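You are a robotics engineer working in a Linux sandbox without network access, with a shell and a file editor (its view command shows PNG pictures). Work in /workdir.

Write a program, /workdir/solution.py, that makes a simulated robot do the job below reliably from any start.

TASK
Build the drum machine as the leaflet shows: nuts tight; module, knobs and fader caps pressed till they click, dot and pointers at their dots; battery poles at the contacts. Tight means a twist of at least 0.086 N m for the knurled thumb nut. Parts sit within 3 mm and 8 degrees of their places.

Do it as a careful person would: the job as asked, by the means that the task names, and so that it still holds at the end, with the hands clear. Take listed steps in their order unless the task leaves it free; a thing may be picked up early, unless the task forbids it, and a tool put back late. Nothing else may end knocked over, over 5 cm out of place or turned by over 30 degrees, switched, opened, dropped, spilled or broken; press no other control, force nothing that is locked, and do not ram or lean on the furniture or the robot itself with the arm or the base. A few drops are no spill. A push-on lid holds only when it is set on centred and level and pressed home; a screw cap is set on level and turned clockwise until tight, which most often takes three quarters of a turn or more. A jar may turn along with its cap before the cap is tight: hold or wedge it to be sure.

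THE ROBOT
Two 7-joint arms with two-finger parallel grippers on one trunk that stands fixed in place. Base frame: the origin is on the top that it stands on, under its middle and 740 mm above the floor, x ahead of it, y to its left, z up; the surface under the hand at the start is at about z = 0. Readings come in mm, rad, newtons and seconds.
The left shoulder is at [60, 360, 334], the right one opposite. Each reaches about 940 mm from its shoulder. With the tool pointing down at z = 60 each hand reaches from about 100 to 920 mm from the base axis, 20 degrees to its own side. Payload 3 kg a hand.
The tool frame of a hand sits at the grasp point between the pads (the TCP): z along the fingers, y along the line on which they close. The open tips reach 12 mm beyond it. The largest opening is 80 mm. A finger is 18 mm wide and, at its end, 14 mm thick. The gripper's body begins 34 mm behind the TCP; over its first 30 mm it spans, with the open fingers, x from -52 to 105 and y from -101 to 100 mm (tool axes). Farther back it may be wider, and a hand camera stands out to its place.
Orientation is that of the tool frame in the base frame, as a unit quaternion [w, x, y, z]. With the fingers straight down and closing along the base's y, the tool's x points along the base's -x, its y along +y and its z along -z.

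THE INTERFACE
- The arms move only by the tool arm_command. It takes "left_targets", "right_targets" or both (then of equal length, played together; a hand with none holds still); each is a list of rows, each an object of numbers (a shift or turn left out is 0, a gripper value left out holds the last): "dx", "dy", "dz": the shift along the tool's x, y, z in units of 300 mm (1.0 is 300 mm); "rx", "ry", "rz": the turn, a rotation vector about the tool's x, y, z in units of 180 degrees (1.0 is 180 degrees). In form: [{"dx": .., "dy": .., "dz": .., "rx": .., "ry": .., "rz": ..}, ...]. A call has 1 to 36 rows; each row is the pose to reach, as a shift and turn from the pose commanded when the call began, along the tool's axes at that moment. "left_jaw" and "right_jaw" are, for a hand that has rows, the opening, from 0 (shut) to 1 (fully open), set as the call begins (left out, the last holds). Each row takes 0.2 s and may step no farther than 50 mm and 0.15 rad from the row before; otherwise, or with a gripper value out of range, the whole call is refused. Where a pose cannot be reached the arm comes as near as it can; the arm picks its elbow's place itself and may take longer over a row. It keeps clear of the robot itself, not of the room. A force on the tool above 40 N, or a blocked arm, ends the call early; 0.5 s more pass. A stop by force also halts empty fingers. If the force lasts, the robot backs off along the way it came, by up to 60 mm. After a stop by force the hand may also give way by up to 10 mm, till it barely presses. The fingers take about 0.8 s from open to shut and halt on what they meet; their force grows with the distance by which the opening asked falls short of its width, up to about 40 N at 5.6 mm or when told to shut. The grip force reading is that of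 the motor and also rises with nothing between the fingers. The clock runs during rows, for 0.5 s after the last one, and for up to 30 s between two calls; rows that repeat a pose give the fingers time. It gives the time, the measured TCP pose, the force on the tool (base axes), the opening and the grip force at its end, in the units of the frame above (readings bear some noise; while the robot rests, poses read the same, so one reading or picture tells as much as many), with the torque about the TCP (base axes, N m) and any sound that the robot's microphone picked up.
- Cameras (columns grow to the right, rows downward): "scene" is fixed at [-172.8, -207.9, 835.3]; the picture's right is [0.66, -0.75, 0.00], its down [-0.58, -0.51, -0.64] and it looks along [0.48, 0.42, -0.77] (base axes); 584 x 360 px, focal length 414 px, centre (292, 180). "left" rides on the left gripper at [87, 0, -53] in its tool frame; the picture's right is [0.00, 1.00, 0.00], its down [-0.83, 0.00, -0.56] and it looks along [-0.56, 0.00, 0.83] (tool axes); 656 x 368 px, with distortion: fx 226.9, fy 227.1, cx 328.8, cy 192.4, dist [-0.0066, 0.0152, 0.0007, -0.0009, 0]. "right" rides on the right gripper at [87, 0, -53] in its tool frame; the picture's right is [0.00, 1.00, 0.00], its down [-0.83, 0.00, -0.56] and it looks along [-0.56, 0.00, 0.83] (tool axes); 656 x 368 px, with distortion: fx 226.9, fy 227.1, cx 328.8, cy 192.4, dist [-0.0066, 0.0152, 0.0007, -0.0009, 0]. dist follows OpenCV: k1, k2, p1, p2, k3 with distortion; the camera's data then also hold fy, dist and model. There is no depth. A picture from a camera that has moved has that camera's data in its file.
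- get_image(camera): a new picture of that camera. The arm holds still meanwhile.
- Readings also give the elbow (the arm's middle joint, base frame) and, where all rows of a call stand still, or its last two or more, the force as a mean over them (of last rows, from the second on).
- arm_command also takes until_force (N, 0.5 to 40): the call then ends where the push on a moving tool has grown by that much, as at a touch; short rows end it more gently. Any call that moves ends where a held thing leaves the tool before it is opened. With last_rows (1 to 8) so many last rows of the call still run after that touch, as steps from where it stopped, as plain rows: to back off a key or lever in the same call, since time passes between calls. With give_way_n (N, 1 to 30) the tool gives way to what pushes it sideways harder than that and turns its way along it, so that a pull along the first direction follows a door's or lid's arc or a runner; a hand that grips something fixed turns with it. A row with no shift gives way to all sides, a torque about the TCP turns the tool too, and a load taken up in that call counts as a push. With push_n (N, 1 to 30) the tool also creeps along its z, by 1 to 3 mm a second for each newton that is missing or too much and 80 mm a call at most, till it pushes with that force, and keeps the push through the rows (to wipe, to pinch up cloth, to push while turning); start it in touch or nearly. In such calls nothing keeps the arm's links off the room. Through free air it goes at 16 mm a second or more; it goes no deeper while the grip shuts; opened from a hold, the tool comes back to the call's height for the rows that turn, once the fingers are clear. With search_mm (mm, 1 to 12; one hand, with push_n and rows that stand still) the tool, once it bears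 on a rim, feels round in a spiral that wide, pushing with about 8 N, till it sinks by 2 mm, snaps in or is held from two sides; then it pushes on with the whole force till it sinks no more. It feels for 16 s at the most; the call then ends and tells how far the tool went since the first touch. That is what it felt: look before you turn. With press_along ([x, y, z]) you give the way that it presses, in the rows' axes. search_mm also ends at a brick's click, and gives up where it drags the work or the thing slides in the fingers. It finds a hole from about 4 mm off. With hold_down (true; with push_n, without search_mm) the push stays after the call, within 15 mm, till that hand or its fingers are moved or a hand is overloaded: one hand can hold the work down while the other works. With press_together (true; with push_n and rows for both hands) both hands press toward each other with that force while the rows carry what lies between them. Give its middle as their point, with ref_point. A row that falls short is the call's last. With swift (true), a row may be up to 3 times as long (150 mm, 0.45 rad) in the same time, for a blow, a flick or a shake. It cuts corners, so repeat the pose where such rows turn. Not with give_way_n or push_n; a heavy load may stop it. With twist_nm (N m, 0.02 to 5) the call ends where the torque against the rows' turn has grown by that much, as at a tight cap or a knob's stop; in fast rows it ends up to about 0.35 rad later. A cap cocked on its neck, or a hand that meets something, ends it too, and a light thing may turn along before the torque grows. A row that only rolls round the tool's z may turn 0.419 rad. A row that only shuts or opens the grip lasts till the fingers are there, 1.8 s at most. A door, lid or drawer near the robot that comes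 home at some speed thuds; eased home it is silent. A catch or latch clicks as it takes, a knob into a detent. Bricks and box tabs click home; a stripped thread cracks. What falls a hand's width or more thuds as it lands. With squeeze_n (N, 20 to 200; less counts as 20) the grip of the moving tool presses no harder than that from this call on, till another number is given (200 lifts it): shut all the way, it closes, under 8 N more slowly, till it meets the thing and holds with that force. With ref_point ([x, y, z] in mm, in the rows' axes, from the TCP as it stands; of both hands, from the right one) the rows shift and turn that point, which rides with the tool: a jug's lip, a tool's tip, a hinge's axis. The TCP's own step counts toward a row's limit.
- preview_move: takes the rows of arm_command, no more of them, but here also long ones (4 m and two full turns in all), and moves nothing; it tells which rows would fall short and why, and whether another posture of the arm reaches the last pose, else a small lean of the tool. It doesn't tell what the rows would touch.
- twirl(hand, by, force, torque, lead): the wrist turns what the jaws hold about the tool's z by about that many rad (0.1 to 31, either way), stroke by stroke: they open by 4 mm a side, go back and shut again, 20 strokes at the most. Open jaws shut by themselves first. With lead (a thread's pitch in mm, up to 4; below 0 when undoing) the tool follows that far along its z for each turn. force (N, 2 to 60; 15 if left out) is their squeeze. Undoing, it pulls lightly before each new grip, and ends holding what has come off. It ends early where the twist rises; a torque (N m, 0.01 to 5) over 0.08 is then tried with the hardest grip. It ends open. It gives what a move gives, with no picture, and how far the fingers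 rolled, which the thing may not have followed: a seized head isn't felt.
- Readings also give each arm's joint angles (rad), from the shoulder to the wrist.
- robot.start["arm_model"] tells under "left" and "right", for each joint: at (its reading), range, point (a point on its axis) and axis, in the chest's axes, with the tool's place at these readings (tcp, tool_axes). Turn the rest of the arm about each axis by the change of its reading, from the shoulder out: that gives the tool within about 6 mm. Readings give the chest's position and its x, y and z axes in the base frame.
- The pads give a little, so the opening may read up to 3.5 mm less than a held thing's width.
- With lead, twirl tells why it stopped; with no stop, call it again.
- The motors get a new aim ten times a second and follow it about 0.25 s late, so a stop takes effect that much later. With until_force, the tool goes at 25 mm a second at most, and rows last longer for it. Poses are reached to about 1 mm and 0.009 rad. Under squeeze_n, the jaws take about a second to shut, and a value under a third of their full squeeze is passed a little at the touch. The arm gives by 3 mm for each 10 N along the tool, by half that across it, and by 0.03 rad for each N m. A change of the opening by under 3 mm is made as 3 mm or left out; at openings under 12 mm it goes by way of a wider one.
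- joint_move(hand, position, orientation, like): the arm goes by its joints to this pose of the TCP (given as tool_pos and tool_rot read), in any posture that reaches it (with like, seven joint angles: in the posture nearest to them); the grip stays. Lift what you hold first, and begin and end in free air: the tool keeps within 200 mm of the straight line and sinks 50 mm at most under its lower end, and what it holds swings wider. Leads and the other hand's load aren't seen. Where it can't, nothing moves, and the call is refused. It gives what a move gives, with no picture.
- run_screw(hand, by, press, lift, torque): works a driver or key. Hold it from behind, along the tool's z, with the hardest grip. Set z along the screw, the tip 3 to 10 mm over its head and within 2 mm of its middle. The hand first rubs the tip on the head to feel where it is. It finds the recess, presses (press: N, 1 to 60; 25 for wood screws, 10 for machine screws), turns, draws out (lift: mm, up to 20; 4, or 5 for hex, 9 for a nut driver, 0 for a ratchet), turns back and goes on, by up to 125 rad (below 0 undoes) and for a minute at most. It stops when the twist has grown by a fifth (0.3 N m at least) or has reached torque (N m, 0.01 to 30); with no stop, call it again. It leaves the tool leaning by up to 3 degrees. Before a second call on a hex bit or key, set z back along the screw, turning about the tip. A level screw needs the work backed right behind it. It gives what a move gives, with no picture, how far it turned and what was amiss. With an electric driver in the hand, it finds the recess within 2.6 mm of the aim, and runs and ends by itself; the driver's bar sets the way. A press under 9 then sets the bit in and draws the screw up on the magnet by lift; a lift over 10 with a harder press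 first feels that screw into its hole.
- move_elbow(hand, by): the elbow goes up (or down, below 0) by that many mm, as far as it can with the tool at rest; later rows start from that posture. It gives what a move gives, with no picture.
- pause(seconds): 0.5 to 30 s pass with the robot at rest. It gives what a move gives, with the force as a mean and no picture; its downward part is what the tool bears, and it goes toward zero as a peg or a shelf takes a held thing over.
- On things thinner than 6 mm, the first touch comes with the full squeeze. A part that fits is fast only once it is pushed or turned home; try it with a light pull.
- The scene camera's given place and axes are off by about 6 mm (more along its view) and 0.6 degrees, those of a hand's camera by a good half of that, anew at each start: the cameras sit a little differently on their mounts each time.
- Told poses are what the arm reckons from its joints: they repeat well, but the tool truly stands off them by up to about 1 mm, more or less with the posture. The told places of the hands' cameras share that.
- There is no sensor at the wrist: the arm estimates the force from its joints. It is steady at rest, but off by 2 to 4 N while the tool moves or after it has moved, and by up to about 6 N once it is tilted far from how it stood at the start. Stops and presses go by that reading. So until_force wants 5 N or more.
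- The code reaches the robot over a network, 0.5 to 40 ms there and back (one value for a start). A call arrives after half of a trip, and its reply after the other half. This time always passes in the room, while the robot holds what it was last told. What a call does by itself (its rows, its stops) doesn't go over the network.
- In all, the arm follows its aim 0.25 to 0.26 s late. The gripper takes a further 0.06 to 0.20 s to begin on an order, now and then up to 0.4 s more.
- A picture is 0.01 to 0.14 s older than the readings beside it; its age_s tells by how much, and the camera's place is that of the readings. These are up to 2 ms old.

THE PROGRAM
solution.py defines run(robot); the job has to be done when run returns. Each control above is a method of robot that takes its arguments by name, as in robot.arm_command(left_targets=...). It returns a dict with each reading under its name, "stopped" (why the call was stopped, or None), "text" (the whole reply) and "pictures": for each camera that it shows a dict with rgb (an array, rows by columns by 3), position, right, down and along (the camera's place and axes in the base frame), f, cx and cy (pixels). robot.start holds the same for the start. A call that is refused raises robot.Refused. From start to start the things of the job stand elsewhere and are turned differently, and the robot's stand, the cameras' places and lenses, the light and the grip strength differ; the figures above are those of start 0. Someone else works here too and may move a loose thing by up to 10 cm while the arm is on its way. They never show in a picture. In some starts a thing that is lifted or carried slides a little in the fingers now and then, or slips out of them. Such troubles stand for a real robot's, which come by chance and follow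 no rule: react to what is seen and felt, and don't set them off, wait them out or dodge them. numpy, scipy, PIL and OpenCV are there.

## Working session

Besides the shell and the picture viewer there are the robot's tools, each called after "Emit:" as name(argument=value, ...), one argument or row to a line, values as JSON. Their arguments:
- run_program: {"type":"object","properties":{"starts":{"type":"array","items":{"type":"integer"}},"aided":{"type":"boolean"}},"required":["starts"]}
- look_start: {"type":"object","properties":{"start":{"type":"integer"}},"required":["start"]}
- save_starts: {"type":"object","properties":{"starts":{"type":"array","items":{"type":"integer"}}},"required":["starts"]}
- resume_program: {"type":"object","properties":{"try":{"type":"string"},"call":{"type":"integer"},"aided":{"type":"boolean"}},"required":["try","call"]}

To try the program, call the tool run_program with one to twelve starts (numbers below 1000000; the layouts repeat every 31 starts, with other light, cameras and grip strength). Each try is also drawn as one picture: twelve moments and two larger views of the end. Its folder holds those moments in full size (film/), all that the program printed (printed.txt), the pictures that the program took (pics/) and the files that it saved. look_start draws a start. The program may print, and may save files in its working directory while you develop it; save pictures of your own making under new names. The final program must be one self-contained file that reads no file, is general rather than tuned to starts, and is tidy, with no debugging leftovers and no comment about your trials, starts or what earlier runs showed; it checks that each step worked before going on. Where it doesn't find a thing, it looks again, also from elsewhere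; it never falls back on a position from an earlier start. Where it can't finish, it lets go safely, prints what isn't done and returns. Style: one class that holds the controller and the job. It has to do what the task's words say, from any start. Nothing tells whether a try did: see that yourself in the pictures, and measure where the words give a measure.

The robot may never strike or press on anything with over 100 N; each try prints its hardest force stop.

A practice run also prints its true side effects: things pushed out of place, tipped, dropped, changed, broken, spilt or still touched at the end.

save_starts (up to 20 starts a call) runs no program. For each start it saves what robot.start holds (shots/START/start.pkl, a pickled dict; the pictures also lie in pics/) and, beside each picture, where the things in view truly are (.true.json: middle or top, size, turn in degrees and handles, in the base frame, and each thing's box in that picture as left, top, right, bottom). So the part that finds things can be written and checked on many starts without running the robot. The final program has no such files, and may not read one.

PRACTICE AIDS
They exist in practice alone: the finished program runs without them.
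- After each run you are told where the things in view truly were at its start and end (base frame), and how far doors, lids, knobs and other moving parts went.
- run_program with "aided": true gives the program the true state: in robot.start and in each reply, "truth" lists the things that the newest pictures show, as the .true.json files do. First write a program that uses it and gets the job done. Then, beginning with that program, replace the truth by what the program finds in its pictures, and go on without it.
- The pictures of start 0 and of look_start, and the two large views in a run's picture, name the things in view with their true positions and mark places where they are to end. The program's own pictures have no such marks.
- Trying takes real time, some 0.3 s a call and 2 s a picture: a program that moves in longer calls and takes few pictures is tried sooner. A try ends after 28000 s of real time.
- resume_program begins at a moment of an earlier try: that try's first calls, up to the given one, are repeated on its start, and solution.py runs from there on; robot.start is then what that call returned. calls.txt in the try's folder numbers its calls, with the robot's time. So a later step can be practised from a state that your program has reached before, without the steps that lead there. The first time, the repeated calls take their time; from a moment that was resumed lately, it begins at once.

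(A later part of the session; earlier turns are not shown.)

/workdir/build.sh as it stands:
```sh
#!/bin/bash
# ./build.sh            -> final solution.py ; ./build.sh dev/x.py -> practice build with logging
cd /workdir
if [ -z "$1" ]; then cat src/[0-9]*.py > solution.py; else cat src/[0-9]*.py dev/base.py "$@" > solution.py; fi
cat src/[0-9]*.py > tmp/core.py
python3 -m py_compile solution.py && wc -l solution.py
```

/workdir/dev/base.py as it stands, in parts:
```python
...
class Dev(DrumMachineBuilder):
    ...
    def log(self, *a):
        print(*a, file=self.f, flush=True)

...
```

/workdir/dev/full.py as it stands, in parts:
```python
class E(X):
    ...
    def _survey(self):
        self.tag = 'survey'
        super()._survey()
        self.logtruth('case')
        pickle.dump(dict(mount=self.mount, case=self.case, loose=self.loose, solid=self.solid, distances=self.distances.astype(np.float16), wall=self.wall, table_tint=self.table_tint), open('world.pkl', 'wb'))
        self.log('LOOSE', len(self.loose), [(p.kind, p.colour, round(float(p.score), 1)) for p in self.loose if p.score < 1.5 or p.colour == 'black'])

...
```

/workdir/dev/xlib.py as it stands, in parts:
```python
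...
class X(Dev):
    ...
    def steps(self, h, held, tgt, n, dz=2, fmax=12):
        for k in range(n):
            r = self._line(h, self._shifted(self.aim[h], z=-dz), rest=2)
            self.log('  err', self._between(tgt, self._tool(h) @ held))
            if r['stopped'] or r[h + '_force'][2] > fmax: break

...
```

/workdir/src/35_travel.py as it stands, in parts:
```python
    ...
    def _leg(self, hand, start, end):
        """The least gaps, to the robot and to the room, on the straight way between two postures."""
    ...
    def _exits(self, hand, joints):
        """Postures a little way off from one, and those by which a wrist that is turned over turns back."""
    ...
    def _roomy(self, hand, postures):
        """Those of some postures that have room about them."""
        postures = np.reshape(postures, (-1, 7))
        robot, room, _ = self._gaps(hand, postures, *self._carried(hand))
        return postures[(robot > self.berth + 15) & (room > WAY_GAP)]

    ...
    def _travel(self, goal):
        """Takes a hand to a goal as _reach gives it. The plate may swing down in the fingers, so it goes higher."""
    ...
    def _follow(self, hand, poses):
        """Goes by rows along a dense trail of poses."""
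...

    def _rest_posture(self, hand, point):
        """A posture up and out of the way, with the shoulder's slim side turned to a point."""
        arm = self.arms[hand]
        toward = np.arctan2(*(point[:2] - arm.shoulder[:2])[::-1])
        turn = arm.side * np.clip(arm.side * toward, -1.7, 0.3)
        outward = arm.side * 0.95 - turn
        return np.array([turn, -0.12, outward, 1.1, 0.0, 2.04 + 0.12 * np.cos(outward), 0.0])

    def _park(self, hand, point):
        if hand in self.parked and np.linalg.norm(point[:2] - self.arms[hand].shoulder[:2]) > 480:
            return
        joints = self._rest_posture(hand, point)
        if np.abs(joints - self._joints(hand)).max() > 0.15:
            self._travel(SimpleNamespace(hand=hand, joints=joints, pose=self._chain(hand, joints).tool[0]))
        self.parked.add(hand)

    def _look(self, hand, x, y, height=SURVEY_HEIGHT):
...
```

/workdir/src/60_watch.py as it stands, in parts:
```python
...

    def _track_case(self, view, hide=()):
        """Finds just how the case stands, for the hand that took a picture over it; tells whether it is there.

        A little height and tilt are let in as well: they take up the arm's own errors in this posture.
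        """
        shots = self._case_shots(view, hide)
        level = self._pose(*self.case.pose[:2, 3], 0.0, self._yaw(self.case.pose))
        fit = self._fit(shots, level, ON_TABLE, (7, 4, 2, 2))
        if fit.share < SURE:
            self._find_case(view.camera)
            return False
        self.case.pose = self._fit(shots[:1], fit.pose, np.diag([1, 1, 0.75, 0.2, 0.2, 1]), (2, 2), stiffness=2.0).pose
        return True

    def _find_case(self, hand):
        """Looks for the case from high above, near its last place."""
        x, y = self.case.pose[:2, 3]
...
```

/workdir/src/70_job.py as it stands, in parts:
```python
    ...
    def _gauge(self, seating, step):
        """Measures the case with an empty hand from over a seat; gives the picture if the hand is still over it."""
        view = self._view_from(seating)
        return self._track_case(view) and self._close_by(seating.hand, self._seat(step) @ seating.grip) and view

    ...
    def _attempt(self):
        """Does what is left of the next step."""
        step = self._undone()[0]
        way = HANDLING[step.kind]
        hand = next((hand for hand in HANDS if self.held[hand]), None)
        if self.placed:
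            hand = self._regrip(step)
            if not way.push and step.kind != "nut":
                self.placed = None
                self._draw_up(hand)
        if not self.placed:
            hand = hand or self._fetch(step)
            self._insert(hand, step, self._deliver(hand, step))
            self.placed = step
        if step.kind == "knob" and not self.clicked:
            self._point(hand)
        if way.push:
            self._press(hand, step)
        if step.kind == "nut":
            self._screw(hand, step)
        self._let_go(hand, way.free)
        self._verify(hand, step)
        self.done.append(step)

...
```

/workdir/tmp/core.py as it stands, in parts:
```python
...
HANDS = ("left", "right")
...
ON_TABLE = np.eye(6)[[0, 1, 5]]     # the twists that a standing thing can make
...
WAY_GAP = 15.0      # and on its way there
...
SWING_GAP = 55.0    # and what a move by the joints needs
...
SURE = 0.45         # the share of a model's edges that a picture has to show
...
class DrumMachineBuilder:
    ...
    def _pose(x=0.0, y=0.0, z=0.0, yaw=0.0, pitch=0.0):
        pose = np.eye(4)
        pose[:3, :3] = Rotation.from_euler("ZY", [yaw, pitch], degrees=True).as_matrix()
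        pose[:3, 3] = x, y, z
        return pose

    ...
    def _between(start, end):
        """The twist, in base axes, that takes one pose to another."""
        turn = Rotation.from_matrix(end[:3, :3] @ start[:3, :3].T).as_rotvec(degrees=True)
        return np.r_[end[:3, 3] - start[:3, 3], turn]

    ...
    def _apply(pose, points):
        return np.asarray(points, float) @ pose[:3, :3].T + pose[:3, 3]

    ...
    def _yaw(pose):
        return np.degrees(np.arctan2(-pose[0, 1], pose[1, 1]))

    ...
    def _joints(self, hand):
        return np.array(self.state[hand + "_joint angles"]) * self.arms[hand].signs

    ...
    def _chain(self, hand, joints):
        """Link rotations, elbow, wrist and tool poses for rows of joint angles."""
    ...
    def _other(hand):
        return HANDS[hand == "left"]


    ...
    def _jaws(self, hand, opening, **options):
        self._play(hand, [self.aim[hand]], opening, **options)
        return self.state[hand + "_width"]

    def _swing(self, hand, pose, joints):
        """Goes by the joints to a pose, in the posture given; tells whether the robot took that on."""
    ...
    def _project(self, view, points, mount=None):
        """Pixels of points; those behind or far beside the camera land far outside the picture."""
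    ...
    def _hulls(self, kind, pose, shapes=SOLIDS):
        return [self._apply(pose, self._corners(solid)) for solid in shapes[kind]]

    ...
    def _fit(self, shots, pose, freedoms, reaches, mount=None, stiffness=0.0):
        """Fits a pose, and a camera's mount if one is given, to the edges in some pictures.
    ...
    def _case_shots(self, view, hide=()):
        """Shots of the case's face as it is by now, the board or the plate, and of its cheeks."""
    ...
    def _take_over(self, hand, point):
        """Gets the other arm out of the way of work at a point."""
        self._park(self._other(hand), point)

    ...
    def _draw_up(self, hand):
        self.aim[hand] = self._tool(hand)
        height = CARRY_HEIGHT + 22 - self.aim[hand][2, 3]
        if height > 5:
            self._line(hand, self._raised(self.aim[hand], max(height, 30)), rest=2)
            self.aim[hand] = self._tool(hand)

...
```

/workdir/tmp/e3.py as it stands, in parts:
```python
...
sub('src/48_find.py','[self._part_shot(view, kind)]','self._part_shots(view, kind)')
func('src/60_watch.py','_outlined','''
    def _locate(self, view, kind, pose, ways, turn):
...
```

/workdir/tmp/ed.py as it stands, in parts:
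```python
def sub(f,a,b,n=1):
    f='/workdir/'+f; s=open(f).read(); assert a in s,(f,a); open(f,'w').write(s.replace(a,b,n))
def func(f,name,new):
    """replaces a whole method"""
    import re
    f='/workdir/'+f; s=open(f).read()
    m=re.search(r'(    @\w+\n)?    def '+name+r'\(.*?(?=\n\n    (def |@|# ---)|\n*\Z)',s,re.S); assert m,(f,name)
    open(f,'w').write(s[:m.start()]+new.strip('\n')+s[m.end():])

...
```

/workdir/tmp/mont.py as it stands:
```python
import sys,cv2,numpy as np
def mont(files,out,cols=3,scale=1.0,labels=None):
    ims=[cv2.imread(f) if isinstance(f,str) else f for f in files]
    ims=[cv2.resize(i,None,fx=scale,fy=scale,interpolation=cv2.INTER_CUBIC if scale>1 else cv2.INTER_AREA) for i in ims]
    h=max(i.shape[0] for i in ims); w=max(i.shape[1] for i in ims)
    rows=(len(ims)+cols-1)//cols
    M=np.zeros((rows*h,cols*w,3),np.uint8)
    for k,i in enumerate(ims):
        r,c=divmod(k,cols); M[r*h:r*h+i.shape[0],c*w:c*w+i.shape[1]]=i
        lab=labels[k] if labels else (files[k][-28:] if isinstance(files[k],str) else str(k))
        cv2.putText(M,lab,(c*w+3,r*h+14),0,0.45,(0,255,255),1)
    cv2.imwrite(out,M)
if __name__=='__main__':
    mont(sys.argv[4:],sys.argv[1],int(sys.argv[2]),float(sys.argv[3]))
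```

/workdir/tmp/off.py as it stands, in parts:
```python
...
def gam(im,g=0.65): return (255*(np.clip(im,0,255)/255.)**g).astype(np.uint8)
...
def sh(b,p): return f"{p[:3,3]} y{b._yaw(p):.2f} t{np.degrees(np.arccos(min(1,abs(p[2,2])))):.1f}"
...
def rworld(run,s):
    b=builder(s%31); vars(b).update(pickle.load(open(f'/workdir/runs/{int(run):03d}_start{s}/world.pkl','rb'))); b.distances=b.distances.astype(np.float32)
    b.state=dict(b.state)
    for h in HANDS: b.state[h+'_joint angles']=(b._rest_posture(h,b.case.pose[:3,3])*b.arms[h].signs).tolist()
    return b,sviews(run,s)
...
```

```bash
cd /workdir/tmp && python3 t97.py 041 042 2>&1 | cut -c1-170 | head -90
```

```text
refused 35 accepted 1308
124#260 l q5  0.03> 1.38 q6  1.11> 0.00 q7  1.22> 0.79 rob 197/174/174 room 201/ 96/ 97 dev 122 sink  0 tilt  0/34/31 w56
124#261 l q5  1.41> 2.64 q6  0.04>-0.49 q7  0.77> 1.75 rob 171/165/166 room  96/ 96/147 dev  33 sink  0 tilt 31/31/15 w56
126#68 l q5  1.05> 1.16 q6  0.54> 0.55 q7  0.71> 0.39 rob 135/ 89/ 89 room  26/ 24/ 27 dev   4 sink  0 tilt  1/ 1/ 0 w17
126#223 l q5  1.36> 2.69 q6  0.00>-0.32 q7  0.80> 1.01 rob 256/150/150 room 100/ 86/ 89 dev  48 sink  0 tilt 31/31/15 w18
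126#279 l q5  1.08> 1.22 q6  0.56> 0.58 q7  0.63> 0.51 rob 138/ 77/ 77 room  24/ 22/ 24 dev   1 sink  0 tilt  0/ 0/ 0 w26
126#514 l q5 -1.38>-2.60 q6  0.01>-0.36 q7 -0.43>-0.81 rob 162/131/131 room  31/ 26/ 38 dev  80 sink  0 tilt 31/31/ 0 w17
126#536 l q5  1.34> 2.79 q6 -0.01>-0.47 q7 -0.12>-0.27 rob 256/118/118 room  85/ 47/ 72 dev  53 sink  3 tilt 31/31/ 0 w17
126#543 l q5  2.58> 1.38 q6 -0.35> 0.00 q7 -0.03> 0.79 rob 116/116/256 room  42/ 24/ 24 dev  33 sink  0 tilt  0/31/31 w17
126#544 l q5  2.19> 0.08 q6 -0.27> 1.66 q7 -0.21> 0.13 rob 246/211/211 room  24/ -5/236 dev 170 sink  0 tilt 31/48/30 w17
126#551 l q5  2.62> 1.38 q6 -0.36> 0.00 q7 -0.07> 0.79 rob 118/118/256 room  43/ 24/ 24 dev  33 sink  0 tilt  0/31/31 w17
126#552 l q5  2.20>-0.08 q6 -0.28> 1.66 q7 -0.22>-0.17 rob 249/212/212 room  25/ -5/211 dev 179 sink  0 tilt 31/48/30 w17
126#554 l q5  2.61> 1.18 q6 -0.45> 0.97 q7 -1.24> 0.27 rob 210/198/198 room  99/ 26/119 dev 100 sink 25 tilt 33/48/33 w17
126#570 l q5  1.40> 2.78 q6 -0.01>-0.47 q7 -0.19>-0.27 rob 238/118/118 room  86/ 46/ 74 dev 109 sink  4 tilt 31/31/ 0 w17
126#578 l q5  2.62> 1.38 q6 -0.36> 0.00 q7 -0.07> 0.79 rob 117/117/256 room  39/ 21/ 24 dev  33 sink  0 tilt  1/31/31 w17
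126#579 l q5  2.13> 0.23 q6 -0.29> 1.61 q7 -0.15> 0.45 rob 245/208/208 room  25/ -3/249 dev 156 sink  0 tilt 31/47/29 w17
126#586 l q5  2.65> 1.38 q6 -0.35> 0.00 q7 -0.10> 0.79 rob 117/117/256 room  42/ 24/ 24 dev  32 sink  0 tilt  0/31/31 w17
126#587 l q5  2.20> 0.13 q6 -0.28> 1.17 q7 -0.23>-0.43 rob 248/137/137 room  24/ 15/269 dev 129 sink  0 tilt 31/43/ 0 w17
126#589 l q5  2.64> 1.30 q6 -0.53> 0.99 q7 -1.63>-0.15 rob 238/204/204 room 108/ 27/109 dev  99 sink 23 tilt 33/51/33 w17
126#591 l q5  2.56> 1.32 q6 -0.51> 0.86 q7 -1.75>-0.01 rob 240/213/213 room  92/ 27/116 dev  88 sink 31 tilt 37/50/37 w17
126#592 l q5  2.85> 0.01 q6 -0.57> 0.30 q7 -2.01>-1.27 rob 259/172/172 room 116/ 53/ 75 dev 179 sink  0 tilt 38/38/ 0 w17
126#593 l q5  2.86> 1.38 q6 -0.56> 0.00 q7 -2.01>-1.31 rob 255/239/256 room 115/ 47/104 dev  98 sink 18 tilt 38/38/31 w17
126#609 l q5  1.37> 2.78 q6  0.00>-0.47 q7 -0.16>-0.27 rob 239/119/119 room  87/ 46/ 73 dev 108 sink  4 tilt 31/31/ 0 w17
126#617 l q5  2.61> 1.13 q6 -0.35> 0.92 q7 -0.07> 1.21 rob 119/ 65/ 65 room  43/ 43/ 81 dev 143 sink  0 tilt  0/33/ 0 w17
126#617 l q5  2.61> 1.67 q6 -0.35> 0.45 q7 -0.07> 0.75 rob 119/112/112 room  43/ 43/115 dev  52 sink  0 tilt  0/33/30 w17
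126#618 l q5  2.72> 0.38 q6 -0.57> 1.53 q7 -0.70> 0.77 rob 107/107/155 room 168/ 97/270 dev 211 sink  6 tilt  0/44/30 w17
126#624 l q5  2.73> 1.11 q6 -0.47> 0.88 q7 -0.45> 0.35 rob  90/ 65/ 65 room  56/ 52/ 80 dev 107 sink  2 tilt  1/28/ 0 w17
126#628 l q5 -1.36>-2.58 q6 -0.00>-0.36 q7 -0.87>-1.37 rob 162/116/116 room  42/ 42/ 42 dev  47 sink  0 tilt 31/31/ 0 w17
126#634 l q5 -2.57>-0.99 q6 -0.26> 1.10 q7 -1.34>-1.99 rob  61/ 61/109 room  41/ 41/101 dev 149 sink  0 tilt  0/35/ 0 w17
126#639 l q5  0.99> 2.62 q6  0.94>-0.35 q7  0.92>-0.09 rob  67/ 67/118 room 106/ 40/ 40 dev 136 sink  0 tilt  0/33/ 0 w17
126#640 l q5  1.63> 2.62 q6  0.62>-0.35 q7  0.55>-0.09 rob 108/108/118 room 142/ 40/ 40 dev  71 sink  0 tilt 31/37/ 0 w17
136#288 l q5  0.14>-0.00 q6  1.31> 0.39 q7 -0.07> 0.21 rob 288/132/132 room 158/ 45/ 45 dev 131 sink  0 tilt  0/ 3/ 0 w36
136#324 l q5 -0.00>-0.26 q6  2.05> 0.56 q7 -0.00>-0.31 rob 389/123/123 room 363/ 76/168 dev 141 sink  0 tilt  7/15/15 w36
136#341 l q5  0.50> 1.20 q6  0.40> 0.57 q7  0.42> 0.49 rob 161/ 80/ 80 room  53/ 12/ 21 dev  22 sink 11 tilt  0/ 5/ 1 w64
136#356 l q5  0.62> 1.11 q6  0.41> 0.81 q7  1.21> 0.55 rob 150/ 76/ 76 room  45/ 26/ 69 dev  37 sink 10 tilt  0/ 7/ 0 w18
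136#358 l q5  0.95> 1.23 q6  0.68> 0.59 q7  0.66> 0.47 rob  74/ 74/ 80 room  72/ 27/ 27 dev   2 sink  0 tilt  1/ 1/ 0 w18
accepted with large q5 change
117#167 l q5  2.44> 0.84 q6 -0.44> 1.14 q7  1.02> 2.51 rob 113/103/103 room  31/ 31/166 dev 141 sink  0 tilt  0/31/ 0 w33
117#280 l q5 -2.77>-1.35 q6 -0.53> 0.00 q7 -1.56>-0.91 rob  88/ 88/162 room 183/ 49/ 49 dev  48 sink 12 tilt  1/31/31 w33
121#259 r q5 -1.37>-2.73 q6  0.00>-0.55 q7 -0.79> 0.32 rob 162/148/148 room 146/137/137 dev  46 sink  0 tilt 31/31/12 w33
121#266 r q5 -2.77>-1.38 q6 -0.54> 0.00 q7  0.36>-0.79 rob 147/132/132 room  69/ 63/146 dev  48 sink  0 tilt 11/31/31 w33
121#269 r q5  1.34> 2.71 q6 -0.01>-0.55 q7 -0.75>-1.76 rob 250/155/155 room 189/ 29/ 29 dev  36 sink  0 tilt 31/32/12 w33
121#276 r q5  2.76> 1.35 q6 -0.54>-0.00 q7 -1.98>-0.76 rob 142/114/114 room  29/ 29/ 35 dev  49 sink  0 tilt 12/31/31 w33
121#279 r q5 -1.35>-2.73 q6  0.01>-0.54 q7 -0.81>-0.81 rob 129/126/174 room 146/ 41/ 65 dev  47 sink  0 tilt 31/31/11 w33
121#286 r q5 -2.77>-1.39 q6 -0.54>-0.00 q7 -0.77>-0.77 rob 172/161/162 room 151/146/146 dev  48 sink  0 tilt 12/31/31 w33
121#302 r q5 -1.37>-2.80 q6  0.01>-0.52 q7 -0.79>-0.92 rob 162/ 66/ 66 room 146/ 46/ 75 dev 108 sink  0 tilt 31/32/ 0 w33
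121#311 r q5 -2.76>-1.34 q6 -0.54> 0.00 q7 -0.78>-0.81 rob 172/126/133 room  63/ 35/141 dev  49 sink  0 tilt 11/31/30 w33
121#314 r q5  1.39> 2.73 q6 -0.01>-0.54 q7 -0.81>-1.84 rob 255/152/152 room 188/ 35/ 35 dev  34 sink  0 tilt 31/31/12 w33
121#321 r q5  2.75> 1.36 q6 -0.54> 0.00 q7 -1.95>-0.77 rob 144/115/115 room  28/ 28/ 35 dev  48 sink  0 tilt 11/31/31 w33
121#337 r q5 -1.38>-2.74 q6  0.01>-0.54 q7 -0.79>-0.80 rob 162/161/174 room 146/146/155 dev  47 sink  0 tilt 31/31/12 w33
121#356 r q5 -2.77>-1.36 q6 -0.54> 0.00 q7  0.41>-0.81 rob 145/145/162 room 137/137/146 dev  49 sink  0 tilt 11/31/31 w33
121#372 r q5 -1.40>-2.73 q6  0.00>-0.54 q7 -0.77>-0.81 rob 162/161/175 room 146/146/155 dev  46 sink  0 tilt 31/31/11 w33
121#389 r q5 -2.76>-1.37 q6 -0.54> 0.01 q7 -2.68>-0.79 rob 142/123/129 room  69/ 36/144 dev  48 sink  0 tilt 12/31/31 w33
124#271 l q5  2.53> 1.42 q6 -0.40> 0.00 q7  1.92> 0.75 rob 165/165/258 room  87/ 87/120 dev  39 sink  0 tilt 15/32/32 w64
126#233 l q5  2.41> 1.36 q6 -0.19> 0.01 q7  1.40> 0.81 rob 143/143/256 room  61/ 59/100 dev  29 sink  0 tilt 15/31/31 w26
126#657 l q5  2.55> 0.96 q6 -0.40> 0.93 q7  0.37> 2.03 rob 116/ 90/ 90 room  26/ 26/113 dev 127 sink  0 tilt  0/30/ 0 w32
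```

```bash
cd /workdir/tmp && cat > t98.py <<'EOF'
from off import *
b,V=rworld('042',126)
print({h:np.round(b.arms[h].limits,2).tolist() for h in HANDS})
ims=[]
for i in (97,):
    v=V[i]; b.case.pose=v.case; b.done=b.steps[:v.done]; b.mount[v.camera]=v.mount
    shots=b._case_shots(v,b._hulls('nut',v.tool@v.held[1]))
    im=cv2.resize(gam(v.raw,.8)[...,::-1].copy(),None,fx=2,fy=2,interpolation=cv2.INTER_CUBIC)
    for (vw,img,E,hid),col in zip(shots,[(0,0,255),(0,255,0)]):
        for q in b._project(v,b._apply(v.case,E(v.case)[:,:3])):
            if 0<q[0]<656 and 0<q[1]<368 and not hid[int(q[1]),int(q[0])]: cv2.circle(im,(int(q[0]*2+1),int(q[1]*2+1)),1,col,-1)
    ims.append(im); print(sh(b,v.case),[ (t['centre'],t['yaw']) for t in v.truth if 'case' in t['name']], v.mount)
cv2.imwrite('a.png',np.vstack(ims))
EOF
python3 t98.py
```

```text
{'left': [[-2.81, 2.81], [-1.68, 1.68], [-2.81, 2.81], [0.15, 2.99], [-2.81, 2.81], [-0.53, 3.07], [-2.03, 3.6]], 'right': [[-2.81, 2.81], [-1.68, 1.68], [-2.81, 2.81], [0.15, 2.99], [-2.81, 2.81], [-0.53, 3.07], [-3.6, 2.03]]}
[316.7  286.27   0.11] y-91.26 t0.1 [([318.0, 285.0, 26.0], -91.0)] [-0.4  -0.83 -0.3  -0.07  0.2   0.33]
```

View /workdir/tmp/a.png

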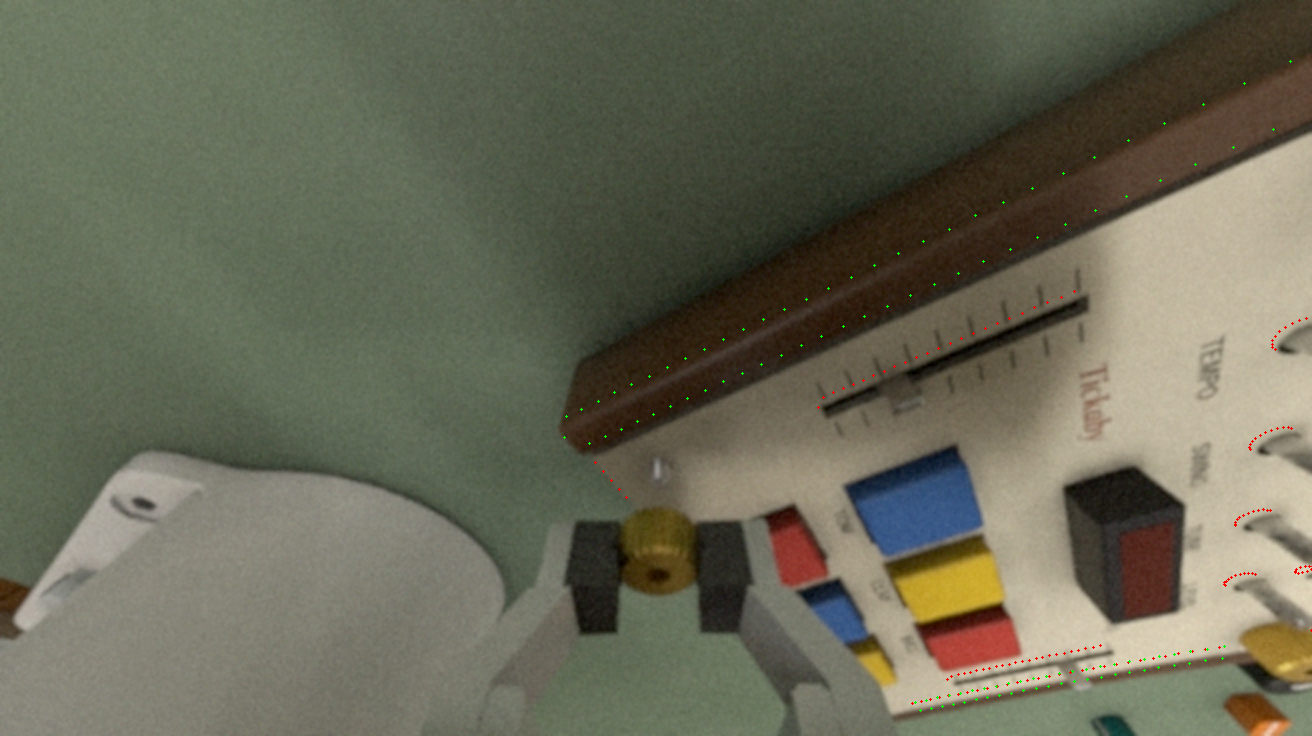

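```bash
cd /workdir/tmp && cat > t99.py <<'EOF'
from off import *
import sys
for run,s in [('042',126),('042',124),('042',134),('042',136),('041',117),('041',121),('041',101),('041',119)]:
    b,V=rworld(run,s); out=[]
    for k in V.meta:
        if not (k.tag.startswith('seat') and k.held and k.held[0]!='plate' and k.tool[2,3]<130): continue
        v=V[k.index]; b.case.pose=v.case; b.done=b.steps[:v.done]; b.mount[v.camera]=v.mount
        if v.done>2 and v.done<8: continue
        if np.linalg.norm(v.tool[:2,3]-v.case[:2,3])>130: continue
        shots=b._case_shots(v,b._hulls(v.held[0],v.tool@v.held[1]))
        level=b._pose(*v.case[:2,3],0,b._yaw(v.case))
        f=b._fit(shots,level,ON_TABLE,(7,4,2,2))
        F=np.diag([1,1,.75,.2,.2,1])
        g=b._fit(shots[:1],f.pose,F,(2,2),stiffness=2.)
        h=b._fit(shots[:1],f.pose,F,(4,3,2,2),stiffness=2.)
        out.append((f.share,g.share,h.share))
        if f.share<.55 or g.share<.6: print(s,k.index,k.tag,v.camera,'q5 %.1f'%v.joints[v.camera][4],'%.2f %.2f %.2f'%out[-1],g.matched,h.matched,b._between(f.pose,g.pose),b._between(g.pose,h.pose))
    print(s,len(out),np.min(out,0),np.median(out,0))
EOF
python3 t99.py
```

```text
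126 97 seat nut left q5 2.7 0.31 0.95 0.95 121 121 [-0.32  0.11  0.77 -0.28  0.    0.27] [-0. -0.  0.  0. -0. -0.]
126 98 seat nut left q5 2.8 0.38 0.97 0.97 122 122 [-0.23  0.08  0.55 -0.23  0.02  0.17] [ 0.01 -0.01 -0.   -0.    0.   -0.01]
126 102 seat nut left q5 2.8 0.31 0.98 0.98 121 121 [-0.37  0.16  0.72 -0.22  0.01  0.32] [-0.01  0.01  0.01  0.   -0.    0.01]
126 103 seat nut left q5 2.8 0.33 0.98 0.98 124 125 [-0.35  0.09  0.63 -0.25  0.02  0.27] [-0.02  0.02  0.01  0.    0.   -0.  ]
126 107 seat nut left q5 2.8 0.33 0.95 0.95 124 124 [-0.35  0.07  0.69 -0.25  0.03  0.28] [ 0. -0. -0. -0.  0. -0.]
126 108 seat nut left q5 2.7 0.36 0.95 0.95 122 122 [-0.29  0.02  0.57 -0.25  0.04  0.22] [-0.  0.  0. -0. -0.  0.]
126 110 seat nut left q5 -2.6 0.45 0.97 0.97 119 119 [-0.22  0.05  0.47 -0.2   0.03  0.16] [ 0.   -0.   -0.   -0.   -0.    0.01]
126 112 seat nut left q5 2.8 0.53 0.95 0.96 121 121 [-0.29  1.31  0.32 -0.28  0.02 -0.4 ] [-0.01  0.03  0.02  0.01 -0.    0.02]
126 14 [0.31 0.62 0.62] [0.49 0.95 0.96]
124 7 [0.64 0.86 0.86] [0.83 0.92 0.92]
134 7 [0.71 0.77 0.84] [0.82 0.92 0.95]
136 13 [0.65 0.73 0.73] [0.83 0.97 0.97]
117 63 seat pad left q5 -2.8 0.54 0.79 0.81 141 144 [-0.65  0.59  0.76 -0.12 -0.03  0.2 ] [-0.14  0.14  0.11  0.   -0.03  0.06]
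117 6 [0.54 0.77 0.77] [0.7  0.86 0.86]
121 15 [0.65 0.84 0.83] [0.78 0.98 0.98]
101 14 [0.75 0.86 0.86] [0.83 0.95 0.95]
119 13 [0.71 0.77 0.78] [0.82 0.97 0.97]
```

```bash
cd /workdir
python3 - <<'EOF'
import sys; sys.path.insert(0,'/workdir/tmp')
from ed import *
func('src/60_watch.py','_track_case','''
    def _track_case(self, view, hide=()):
        """Finds just how the case stands, for the hand that took a picture over it; tells whether it is there.

        A little height and tilt are let in as well: they take up the arm's own errors in this posture.
        """
        shots = self._case_shots(view, hide)
        level = self._pose(*self.case.pose[:2, 3], 0.0, self._yaw(self.case.pose))
        rough = self._fit(shots, level, ON_TABLE, (7, 4, 2, 2))
        fine = self._fit(shots[:1], rough.pose, np.diag([1, 1, 0.75, 0.2, 0.2, 1]), (3, 2, 2), stiffness=2.0)
        if max(rough.share, fine.share - 0.25) < SURE:
            self._find_case(view.camera)
            return False
        self.case.pose = fine.pose
        return True
''')
sub('src/35_travel.py','''        if np.abs(joints - self._joints(hand)).max() > 0.15:
            self._travel(''','''        if np.abs(joints - self._joints(hand)).max() > 0.15:
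            if hand in self.parked:
                self._back_off(self._other(hand))
            self._travel(''')
sub('src/35_travel.py','''    def _rest_posture(self''','''    def _back_off(self, hand):
        """Takes a hand that is close to the robot a little way off, if it finds more room there."""
        joints = self._joints(hand)
        here = self._leg(hand, joints, joints)
        legs = [self._leg(hand, joints, near) for near in self._exits(hand, joints)
                if here.robot < SWING_GAP and np.abs(near - joints).max() < 0.7]
        legs = [leg for leg in legs if leg.room > min(WAY_GAP, here.room - 1.5)
                and leg.robot > here.robot - 3 and leg.gaps[-1] > here.robot + 10]
        if legs:
            self._follow(hand, max(legs, key=lambda leg: leg.gaps[-1]).tools[1:])

    def _rest_posture(self''')
sub('src/70_job.py','''            self._draw_up(hand)
        lost, self.lost''','''            self._draw_up(hand)
            with suppress(self.Trouble):
                self._back_off(hand)
        lost, self.lost''')
EOF
cat dev/e21.py
cat > dev/e22.py <<'EOF'


class P(E):
    def jm(self, hand, q):
        q = np.array(q, float); a = self._joints(hand)
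        leg = self._leg(hand, a, q)
        if leg.room < 15 or leg.robot < 50: return 'skip %.0f %.0f' % (leg.room, leg.robot)
        pose = self._chain(hand, q).tool[0]
        ok = self._swing(hand, pose, q)
        return f"{'OK ' if ok else 'REFUSED'} room {leg.room:.0f} rob {leg.robot:.0f} z {pose[2,3]:.0f} drift {np.abs(self._joints(hand)-q).max():.2f}"

    def main(self):
        self._survey()
        for hand in HANDS:
            self._take_over(hand, np.array([400., 0.]))
            mid = self.arms[hand].limits[6].mean(); side = self.arms[hand].side
            for turn, q2, q4, s, d7 in [(-.5, .1, 2.5, 1, 0), (-.5, .1, 2.5, -1, 0), (.4, .1, 2.5, 1, 0), (.4, .1, 2.5, -1, 0), (0, -.2, 2.5, 1, 0), (0, -.2, 2.5, -1, 0),
                                        (-.5, .1, 2.5, 1, 1), (-.5, .1, 2.5, -1, -1), (-.5, -.3, 2.2, 1, 0), (1.0, .1, 2.5, 1, 0)]:
                A = np.array([side * turn, q2, 0, q4, s * 1.38, 0, mid + d7])
                try:
                    if not len(self._roomy(hand, A)): self.log('PROBE', hand, turn, q2, q4, s, d7, 'no room'); continue
                    self._travel(SimpleNamespace(hand=hand, joints=A, pose=self._chain(hand, A).tool[0]))
                    for q5, q6 in ((2.75, -.5), (2.4, -.3), (2.0, -.15)):
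                        B = A.copy(); B[4:6] = s * q5, q6
                        r = self.jm(hand, B)
                        self.log('PROBE', hand, turn, q2, q4, s, d7, 'in', q5, r)
                        if r.startswith('OK'):
                            self.log('PROBE', hand, 'out', self.jm(hand, A)); break
                except self.Trouble as e:
                    self.log('PROBE trouble', e)


JOB = P
EOF
./build.sh dev/xlib.py dev/full.py dev/e22.py
```

```text
class E21(E):
    def main(self):
        self._complete(self._survey)


JOB = E21
2501 solution.py
```

Emit:
run_program(
  starts=[157,160],
  aided=true,
)

```text
start 157: the program ran to its end; ended at 252 s after 113 calls; force stops 0; side effects: none; picture: runs/043_start157/film.png
truly, at the start (base frame, mm): drum machine case middle [320.0, 285.0, 26.0], turned -90.0 degrees; square battery middle [466.0, 277.0, 9.0], turned -26.0 degrees; red drum pad middle [480.0, -2.0, 9.0], turned -119.0 degrees; blue drum pad middle [133.0, 79.0, 9.0], turned 62.0 degrees; blue drum pad middle [333.0, 44.0, 9.0], turned 121.0 degrees; yellow drum pad middle [198.0, 127.0, 9.0], turned 163.0 degrees; red drum pad middle [488.0, 209.0, 9.0], turned 108.0 degrees; face plate middle [171.0, 625.0, 9.0], turned 91.0 degrees; sound module middle [438.0, 534.0, 8.0], turned -94.0 degrees; knurled thumb nut middle [186.0, 197.0, 6.0], turned -57.0 degrees; knurled thumb nut middle [596.0, 23.0, 6.0], turned -39.0 degrees; knurled thumb nut middle [504.0, 126.0, 6.0], turned 87.0 degrees; knurled thumb nut middle [188.0, 239.0, 6.0], turned -163.0 degrees; black pointer knob middle [395.0, 124.0, 9.0], turned -80.0 degrees; teal pointer knob middle [360.0, -9.0, 9.0], turned 43.0 degrees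; black pointer knob middle [427.0, 63.0, 9.0], turned -79.0 degrees
truly, at the end (base frame, mm): drum machine case middle [320.0, 285.0, 26.0], turned -90.0 degrees; square battery middle [466.0, 277.0, 9.0], turned -26.0 degrees; red drum pad middle [480.0, -2.0, 9.0], turned -119.0 degrees; blue drum pad middle [133.0, 79.0, 9.0], turned 62.0 degrees; yellow drum pad middle [109.0, 195.0, 9.0], turned -173.0 degrees; blue drum pad middle [333.0, 44.0, 9.0], turned 121.0 degrees; yellow drum pad middle [198.0, 127.0, 9.0], turned 163.0 degrees; red drum pad middle [488.0, 209.0, 9.0], turned 108.0 degrees; face plate middle [171.0, 625.0, 9.0], turned 91.0 degrees; sound module middle [438.0, 534.0, 8.0], turned -94.0 degrees; knurled thumb nut middle [186.0, 197.0, 6.0], turned -57.0 degrees; knurled thumb nut middle [596.0, 23.0, 6.0], turned -39.0 degrees; knurled thumb nut middle [504.0, 126.0, 6.0], turned 87.0 degrees; knurled thumb nut middle [188.0, 239.0, 6.0], turned -163.0 degrees; black pointer knob middle [395.0, 124.0, 9.0], turned -80.0 degrees; teal pointer knob middle [360.0, -9.0, 9.0], turned 43.0 degrees

start 160: the program ran to its end; ended at 232 s after 101 calls; force stops 0; side effects: none; picture: runs/043_start160/film.png
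truly, at the start (base frame, mm): drum machine case middle [310.0, 31.0, 26.0], turned -90.0 degrees; square battery middle [477.0, 198.0, 9.0], turned 57.0 degrees; red drum pad middle [259.0, -200.0, 9.0], turned -8.0 degrees; blue drum pad middle [153.0, -231.0, 9.0], turned 45.0 degrees; yellow drum pad middle [148.0, -18.0, 9.0], turned 89.0 degrees; blue drum pad middle [235.0, -140.0, 9.0], turned 112.0 degrees; yellow drum pad middle [344.0, -243.0, 9.0], turned -2.0 degrees; red drum pad middle [527.0, -225.0, 9.0], turned 11.0 degrees; face plate middle [275.0, 324.0, 9.0], turned -35.0 degrees; sound module middle [539.0, 363.0, 8.0], turned -86.0 degrees; knurled thumb nut middle [315.0, -161.0, 6.0], turned 88.0 degrees; knurled thumb nut middle [536.0, -362.0, 6.0], turned 61.0 degrees; knurled thumb nut middle [281.0, -261.0, 6.0], turned 92.0 degrees; knurled thumb nut middle [375.0, -163.0, 6.0], turned 127.0 degrees; black pointer knob middle [481.0, 4.0, 9.0], turned 19.0 degrees; teal pointer knob middle [451.0, -274.0, 9.0], turned 102.0 degrees
truly, at the end (base frame, mm): drum machine case middle [310.0, 31.0, 26.0], turned -90.0 degrees; square battery middle [477.0, 198.0, 9.0], turned 57.0 degrees; red drum pad middle [259.0, -200.0, 9.0], turned -8.0 degrees; blue drum pad middle [153.0, -231.0, 9.0], turned 45.0 degrees; yellow drum pad middle [148.0, -18.0, 9.0], turned 89.0 degrees; blue drum pad middle [235.0, -140.0, 9.0], turned 112.0 degrees; yellow drum pad middle [344.0, -243.0, 9.0], turned -2.0 degrees; red drum pad middle [527.0, -225.0, 9.0], turned 11.0 degrees; face plate middle [275.0, 324.0, 9.0], turned -35.0 degrees; sound module middle [539.0, 363.0, 8.0], turned -86.0 degrees; knurled thumb nut middle [315.0, -161.0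, 6.0], turned 88.0 degrees; knurled thumb nut middle [536.0, -362.0, 6.0], turned 61.0 degrees; knurled thumb nut middle [281.0, -261.0, 6.0], turned 92.0 degrees; knurled thumb nut middle [375.0, -163.0, 6.0], turned 127.0 degrees; black pointer knob middle [481.0, 4.0, 9.0], turned 19.0 degrees; teal pointer knob middle [451.0, -274.0, 9.0], turned 102.0 degrees
```

```bash
cd /workdir && for s in 157 160; do echo == $s; grep PROBE runs/043_start$s/log.txt | cut -c7-100; done
```

```text
== 157
left -0.5 0.1 2.5 1 0 in 2.75 OK  room 119 rob 178 z 150 drift 0.03
left out OK  room 119 rob 178 z 185 drift 0.02
left -0.5 0.1 2.5 -1 0 in 2.75 OK  room 48 rob 135 z 150 drift 0.05
left out OK  room 48 rob 136 z 185 drift 0.02
left 0.4 0.1 2.5 1 0 in 2.75 OK  room 17 rob 178 z 150 drift 0.06
left out OK  room 17 rob 178 z 185 drift 0.03
left 0.4 0.1 2.5 -1 0 in 2.75 OK  room 124 rob 135 z 150 drift 0.11
left out OK  room 124 rob 135 z 185 drift 0.05
left 0 -0.2 2.5 1 0 in 2.75 OK  room 90 rob 185 z 251 drift 0.03
left out OK  room 90 rob 185 z 340 drift 0.03
left 0 -0.2 2.5 -1 0 in 2.75 OK  room 89 rob 161 z 251 drift 0.07
left out OK  room 89 rob 161 z 340 drift 0.02
left -0.5 0.1 2.5 1 1 in 2.75 OK  room 108 rob 137 z 150 drift 0.10
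left out OK  room 108 rob 137 z 185 drift 0.03
left -0.5 0.1 2.5 -1 -1 in 2.75 OK  room 33 rob 161 z 150 drift 0.06
left out OK  room 33 rob 161 z 185 drift 0.06
trouble the left hand has no clear way
left 1.0 0.1 2.5 1 0 in 2.75 OK  room 62 rob 178 z 150 drift 0.04
left out OK  room 62 rob 178 z 185 drift 0.01
right -0.5 0.1 2.5 1 0 in 2.75 OK  room 24 rob 135 z 150 drift 0.07
right out OK  room 24 rob 135 z 185 drift 0.07
right -0.5 0.1 2.5 -1 0 in 2.75 skip 14 161
right -0.5 0.1 2.5 -1 0 in 2.4 skip 10 161
right -0.5 0.1 2.5 -1 0 in 2.0 OK  room 35 rob 161 z 164 drift 0.06
right out OK  room 38 rob 160 z 185 drift 0.04
right 0.4 0.1 2.5 1 0 no room
right 0.4 0.1 2.5 -1 0 in 2.75 skip -5 161
right 0.4 0.1 2.5 -1 0 in 2.4 OK  room 17 rob 161 z 151 drift 0.16
right out OK  room 17 rob 160 z 185 drift 0.03
right 0 -0.2 2.5 1 0 in 2.75 OK  room 74 rob 176 z 251 drift 0.05
right out OK  room 74 rob 176 z 340 drift 0.03
right 0 -0.2 2.5 -1 0 in 2.75 OK  room 89 rob 161 z 251 drift 0.09
right out OK  room 90 rob 161 z 340 drift 0.02
right -0.5 0.1 2.5 1 1 in 2.75 OK  room 16 rob 179 z 150 drift 0.06
right out OK  room 16 rob 178 z 185 drift 0.08
right -0.5 0.1 2.5 -1 -1 in 2.75 OK  room 25 rob 137 z 150 drift 0.15
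right out OK  room 25 rob 137 z 185 drift 0.09
trouble the right hand has no clear way
right 1.0 0.1 2.5 1 0 no room
== 160
left -0.5 0.1 2.5 1 0 in 2.75 OK  room 119 rob 178 z 150 drift 0.07
left out OK  room 119 rob 179 z 185 drift 0.05
left -0.5 0.1 2.5 -1 0 in 2.75 OK  room 48 rob 136 z 150 drift 0.06
left out OK  room 48 rob 135 z 185 drift 0.03
left 0.4 0.1 2.5 1 0 in 2.75 OK  room 56 rob 178 z 150 drift 0.06
left out OK  room 56 rob 179 z 185 drift 0.03
left 0.4 0.1 2.5 -1 0 no room
left 0 -0.2 2.5 1 0 in 2.75 OK  room 94 rob 185 z 251 drift 0.05
left out OK  room 94 rob 185 z 340 drift 0.03
left 0 -0.2 2.5 -1 0 in 2.75 OK  room 98 rob 161 z 251 drift 0.10
left out OK  room 98 rob 160 z 340 drift 0.06
left -0.5 0.1 2.5 1 1 in 2.75 OK  room 108 rob 137 z 150 drift 0.14
left out OK  room 108 rob 137 z 185 drift 0.02
left -0.5 0.1 2.5 -1 -1 in 2.75 OK  room 33 rob 160 z 150 drift 0.07
left out OK  room 33 rob 161 z 185 drift 0.04
trouble the left hand has no clear way
left 1.0 0.1 2.5 1 0 no room
right -0.5 0.1 2.5 1 0 in 2.75 OK  room 60 rob 136 z 150 drift 0.15
right out OK  room 60 rob 135 z 185 drift 0.10
right -0.5 0.1 2.5 -1 0 in 2.75 OK  room 119 rob 160 z 150 drift 0.06
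right out OK  room 119 rob 161 z 185 drift 0.01
right 0.4 0.1 2.5 1 0 in 2.75 skip -50 136
right 0.4 0.1 2.5 1 0 in 2.4 skip -45 186
right 0.4 0.1 2.5 1 0 in 2.0 skip -12 226
right 0.4 0.1 2.5 -1 0 in 2.75 skip -3 161
right 0.4 0.1 2.5 -1 0 in 2.4 skip -2 161
right 0.4 0.1 2.5 -1 0 in 2.0 skip -0 161
right 0 -0.2 2.5 1 0 in 2.75 OK  room 52 rob 176 z 251 drift 0.06
right out OK  room 52 rob 175 z 340 drift 0.01
right 0 -0.2 2.5 -1 0 in 2.75 OK  room 112 rob 161 z 251 drift 0.05
right out OK  room 115 rob 161 z 340 drift 0.03
right -0.5 0.1 2.5 1 1 in 2.75 OK  room 37 rob 179 z 150 drift 0.08
right out OK  room 37 rob 179 z 185 drift 0.10
right -0.5 0.1 2.5 -1 -1 in 2.75 OK  room 108 rob 137 z 150 drift 0.04
right out OK  room 108 rob 138 z 185 drift 0.07
trouble the right hand has no clear way
right 1.0 0.1 2.5 1 0 no room
```

```bash
cd /workdir/tmp && cat > t100.py <<'EOF'
import sys; sys.argv=['x','042']
exec(open('t97.py').read().split("if __name__")[0])
for x in R: print(x[1],x[2],np.round(x[4],2).tolist(),np.round(x[5],2).tolist(),np.round(x[6],2).tolist()[:3],x[7])
EOF
python3 t100.py | awk 'NR<=9||NR>=26'
```

```text
124 260 [-0.47, -0.56, 0.05, 2.59, 0.03, 1.11, 1.22] [-1.01, 0.1, 0.0, 2.5, 1.38, 0.0, 0.79] [1.24, -0.14, -2.16] 55.9
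124 261 [-0.55, 0.12, -0.47, 2.49, 1.41, 0.04, 0.77] [-0.62, 0.19, -0.14, 2.44, 2.64, -0.49, 1.75] [1.24, -0.14, -2.16] 55.9
126 68 [1.47, 0.48, -1.38, 2.75, 1.05, 0.54, 0.71] [1.47, 0.5, -1.55, 2.89, 1.16, 0.55, 0.39] [1.03, -0.14, -1.95] 17.2
126 223 [-0.64, 0.1, -0.02, 2.5, 1.36, 0.0, 0.8] [-0.67, 0.04, -0.28, 2.59, 2.69, -0.32, 1.01] [1.31, -0.14, -2.22] 17.9
126 279 [1.39, 0.5, -1.37, 2.74, 1.08, 0.56, 0.63] [1.69, 0.54, -1.58, 2.93, 1.22, 0.58, 0.51] [1.08, -0.14, -2.0] 25.8
126 514 [-0.46, 0.1, 0.07, 2.5, -1.38, 0.01, -0.43] [0.89, 0.29, -0.7, 2.61, -2.6, -0.36, -0.81] [0.96, -0.15, -1.87] 17.2
126 536 [-0.48, 0.1, 0.09, 2.5, 1.34, -0.01, -0.12] [-0.56, 0.19, 1.0, 2.6, 2.79, -0.47, -0.27] [1.01, -0.14, -1.94] 16.8
126 543 [-0.21, 0.29, 0.71, 2.62, 2.58, -0.35, -0.03] [0.11, 0.1, 0.0, 2.5, 1.38, 0.0, 0.79] [1.01, -0.14, -1.94] 16.8
126 544 [-0.91, 0.32, 1.02, 2.25, 2.19, -0.27, -0.21] [-0.4, -0.39, 0.02, 2.39, 0.08, 1.66, 0.13] [1.01, -0.14, -1.93] 16.8
126 624 [-1.06, 0.2, 1.26, 2.65, 2.73, -0.47, -0.45] [-0.89, -0.82, 1.24, 2.98, 1.11, 0.88, 0.35] [0.99, -0.14, -1.91] 16.8
126 628 [0.18, 0.1, -0.08, 2.5, -1.36, -0.0, -0.87] [0.89, 0.28, -0.71, 2.62, -2.58, -0.36, -1.37] [0.99, -0.14, -1.91] 16.8
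126 634 [1.21, 0.17, -0.96, 2.83, -2.57, -0.26, -1.34] [1.28, -0.89, -1.28, 2.66, -0.99, 1.1, -1.99] [0.99, -0.14, -1.91] 16.8
126 639 [-0.65, -0.86, 1.09, 2.99, 0.99, 0.94, 0.92] [-0.2, 0.28, 0.67, 2.61, 2.62, -0.35, -0.09] [0.99, -0.14, -1.91] 16.8
126 640 [-0.63, -0.6, 1.08, 2.86, 1.63, 0.62, 0.55] [-0.2, 0.28, 0.67, 2.61, 2.62, -0.35, -0.09] [0.99, -0.14, -1.91] 16.8
136 288 [-0.75, -0.3, 0.49, 2.1, 0.14, 1.31, -0.07] [-1.47, 0.22, 0.0, 2.54, -0.0, 0.39, 0.21] [1.29, -0.13, -2.22] 36.2
136 324 [-0.54, -0.12, 1.49, 1.1, -0.0, 2.05, -0.0] [0.95, -0.06, -0.02, 2.88, -0.26, 0.56, -0.31] [1.28, -0.14, -2.2] 36.2
136 341 [1.41, 0.21, -1.09, 2.69, 0.5, 0.4, 0.42] [1.65, 0.52, -1.57, 2.92, 1.2, 0.57, 0.49] [1.27, -0.14, -2.2] 64.0
136 356 [1.54, 0.25, -1.23, 2.71, 0.62, 0.41, 1.21] [1.88, 0.74, -1.84, 2.94, 1.11, 0.81, 0.55] [1.27, -0.14, -2.19] 17.8
136 358 [1.97, 0.6, -1.97, 2.96, 0.95, 0.68, 0.66] [1.65, 0.56, -1.57, 2.92, 1.23, 0.59, 0.47] [1.27, -0.14, -2.19] 17.8
```

```bash
cd /workdir && cat > dev/e23.py <<'EOF'


class P(E):
    def jm(self, hand, q):
        q = np.array(q, float); a = self._joints(hand)
        leg = self._leg(hand, a, q)
        if leg.room < 15 or leg.robot < 50: return 'skip %.0f %.0f' % (leg.room, leg.robot)
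        pose = self._chain(hand, q).tool[0]
        ok = self._swing(hand, pose, q)
        return f"{'OK ' if ok else 'REFUSED'} room {leg.room:.0f} rob {leg.robot:.0f} z {pose[2,3]:.0f} drift {np.abs(self._joints(hand)-q).max():.2f}"

    def main(self):
        self._survey()
        hand = 'left'
        self._take_over(hand, np.array([300., 250.]))
        self._jaws(hand, 20)
        for A, B in [([-0.64, 0.1, -0.02, 2.5, 1.36, 0.0, 0.8], [-0.67, 0.04, -0.28, 2.59, 2.69, -0.32, 1.01]),
                     ([-0.55, 0.12, -0.47, 2.49, 1.41, 0.04, 0.77], [-0.62, 0.19, -0.14, 2.44, 2.64, -0.49, 1.75]),
                     ([-0.47, -0.56, 0.05, 2.59, 0.03, 1.11, 1.22], [-1.01, 0.1, 0.0, 2.5, 1.38, 0.0, 0.79]),
                     ([-0.48, 0.1, 0.09, 2.5, 1.34, -0.01, -0.12], [-0.56, 0.19, 1.0, 2.6, 2.79, -0.47, -0.27]),
                     ([0.18, 0.1, -0.08, 2.5, -1.36, -0.0, -0.87], [0.89, 0.28, -0.71, 2.62, -2.58, -0.36, -1.37]),
                     ([-0.75, -0.3, 0.49, 2.1, 0.14, 1.31, -0.07], [-1.47, 0.22, 0.0, 2.54, -0.0, 0.39, 0.21]),
                     ([-0.54, -0.12, 1.49, 1.1, -0.0, 2.05, -0.0], [0.95, -0.06, -0.02, 2.88, -0.26, 0.56, -0.31])]:
            A, B = np.array(A), np.array(B)
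            try:
                if not len(self._roomy(hand, A)): self.log('PROBE', A, 'no room'); continue
                self._travel(SimpleNamespace(hand=hand, joints=A, pose=self._chain(hand, A).tool[0]))
                self.log('PROBE from', A, np.abs(self._joints(hand) - A).max().round(2))
                r = self.jm(hand, B); self.log('PROBE   direct', r)
                if not r.startswith('OK'):
                    for share in (.25, .5, .75, 1):
                        r = self.jm(hand, A + share * (B - A)); self.log('PROBE   share', share, r)
                if r.startswith('OK'):
                    self.log('PROBE   back', self.jm(hand, A))
            except self.Trouble as e:
                self.log('PROBE trouble', e)


JOB = P
EOF
./build.sh dev/xlib.py dev/full.py dev/e23.py
```

```text
2507 solution.py
```

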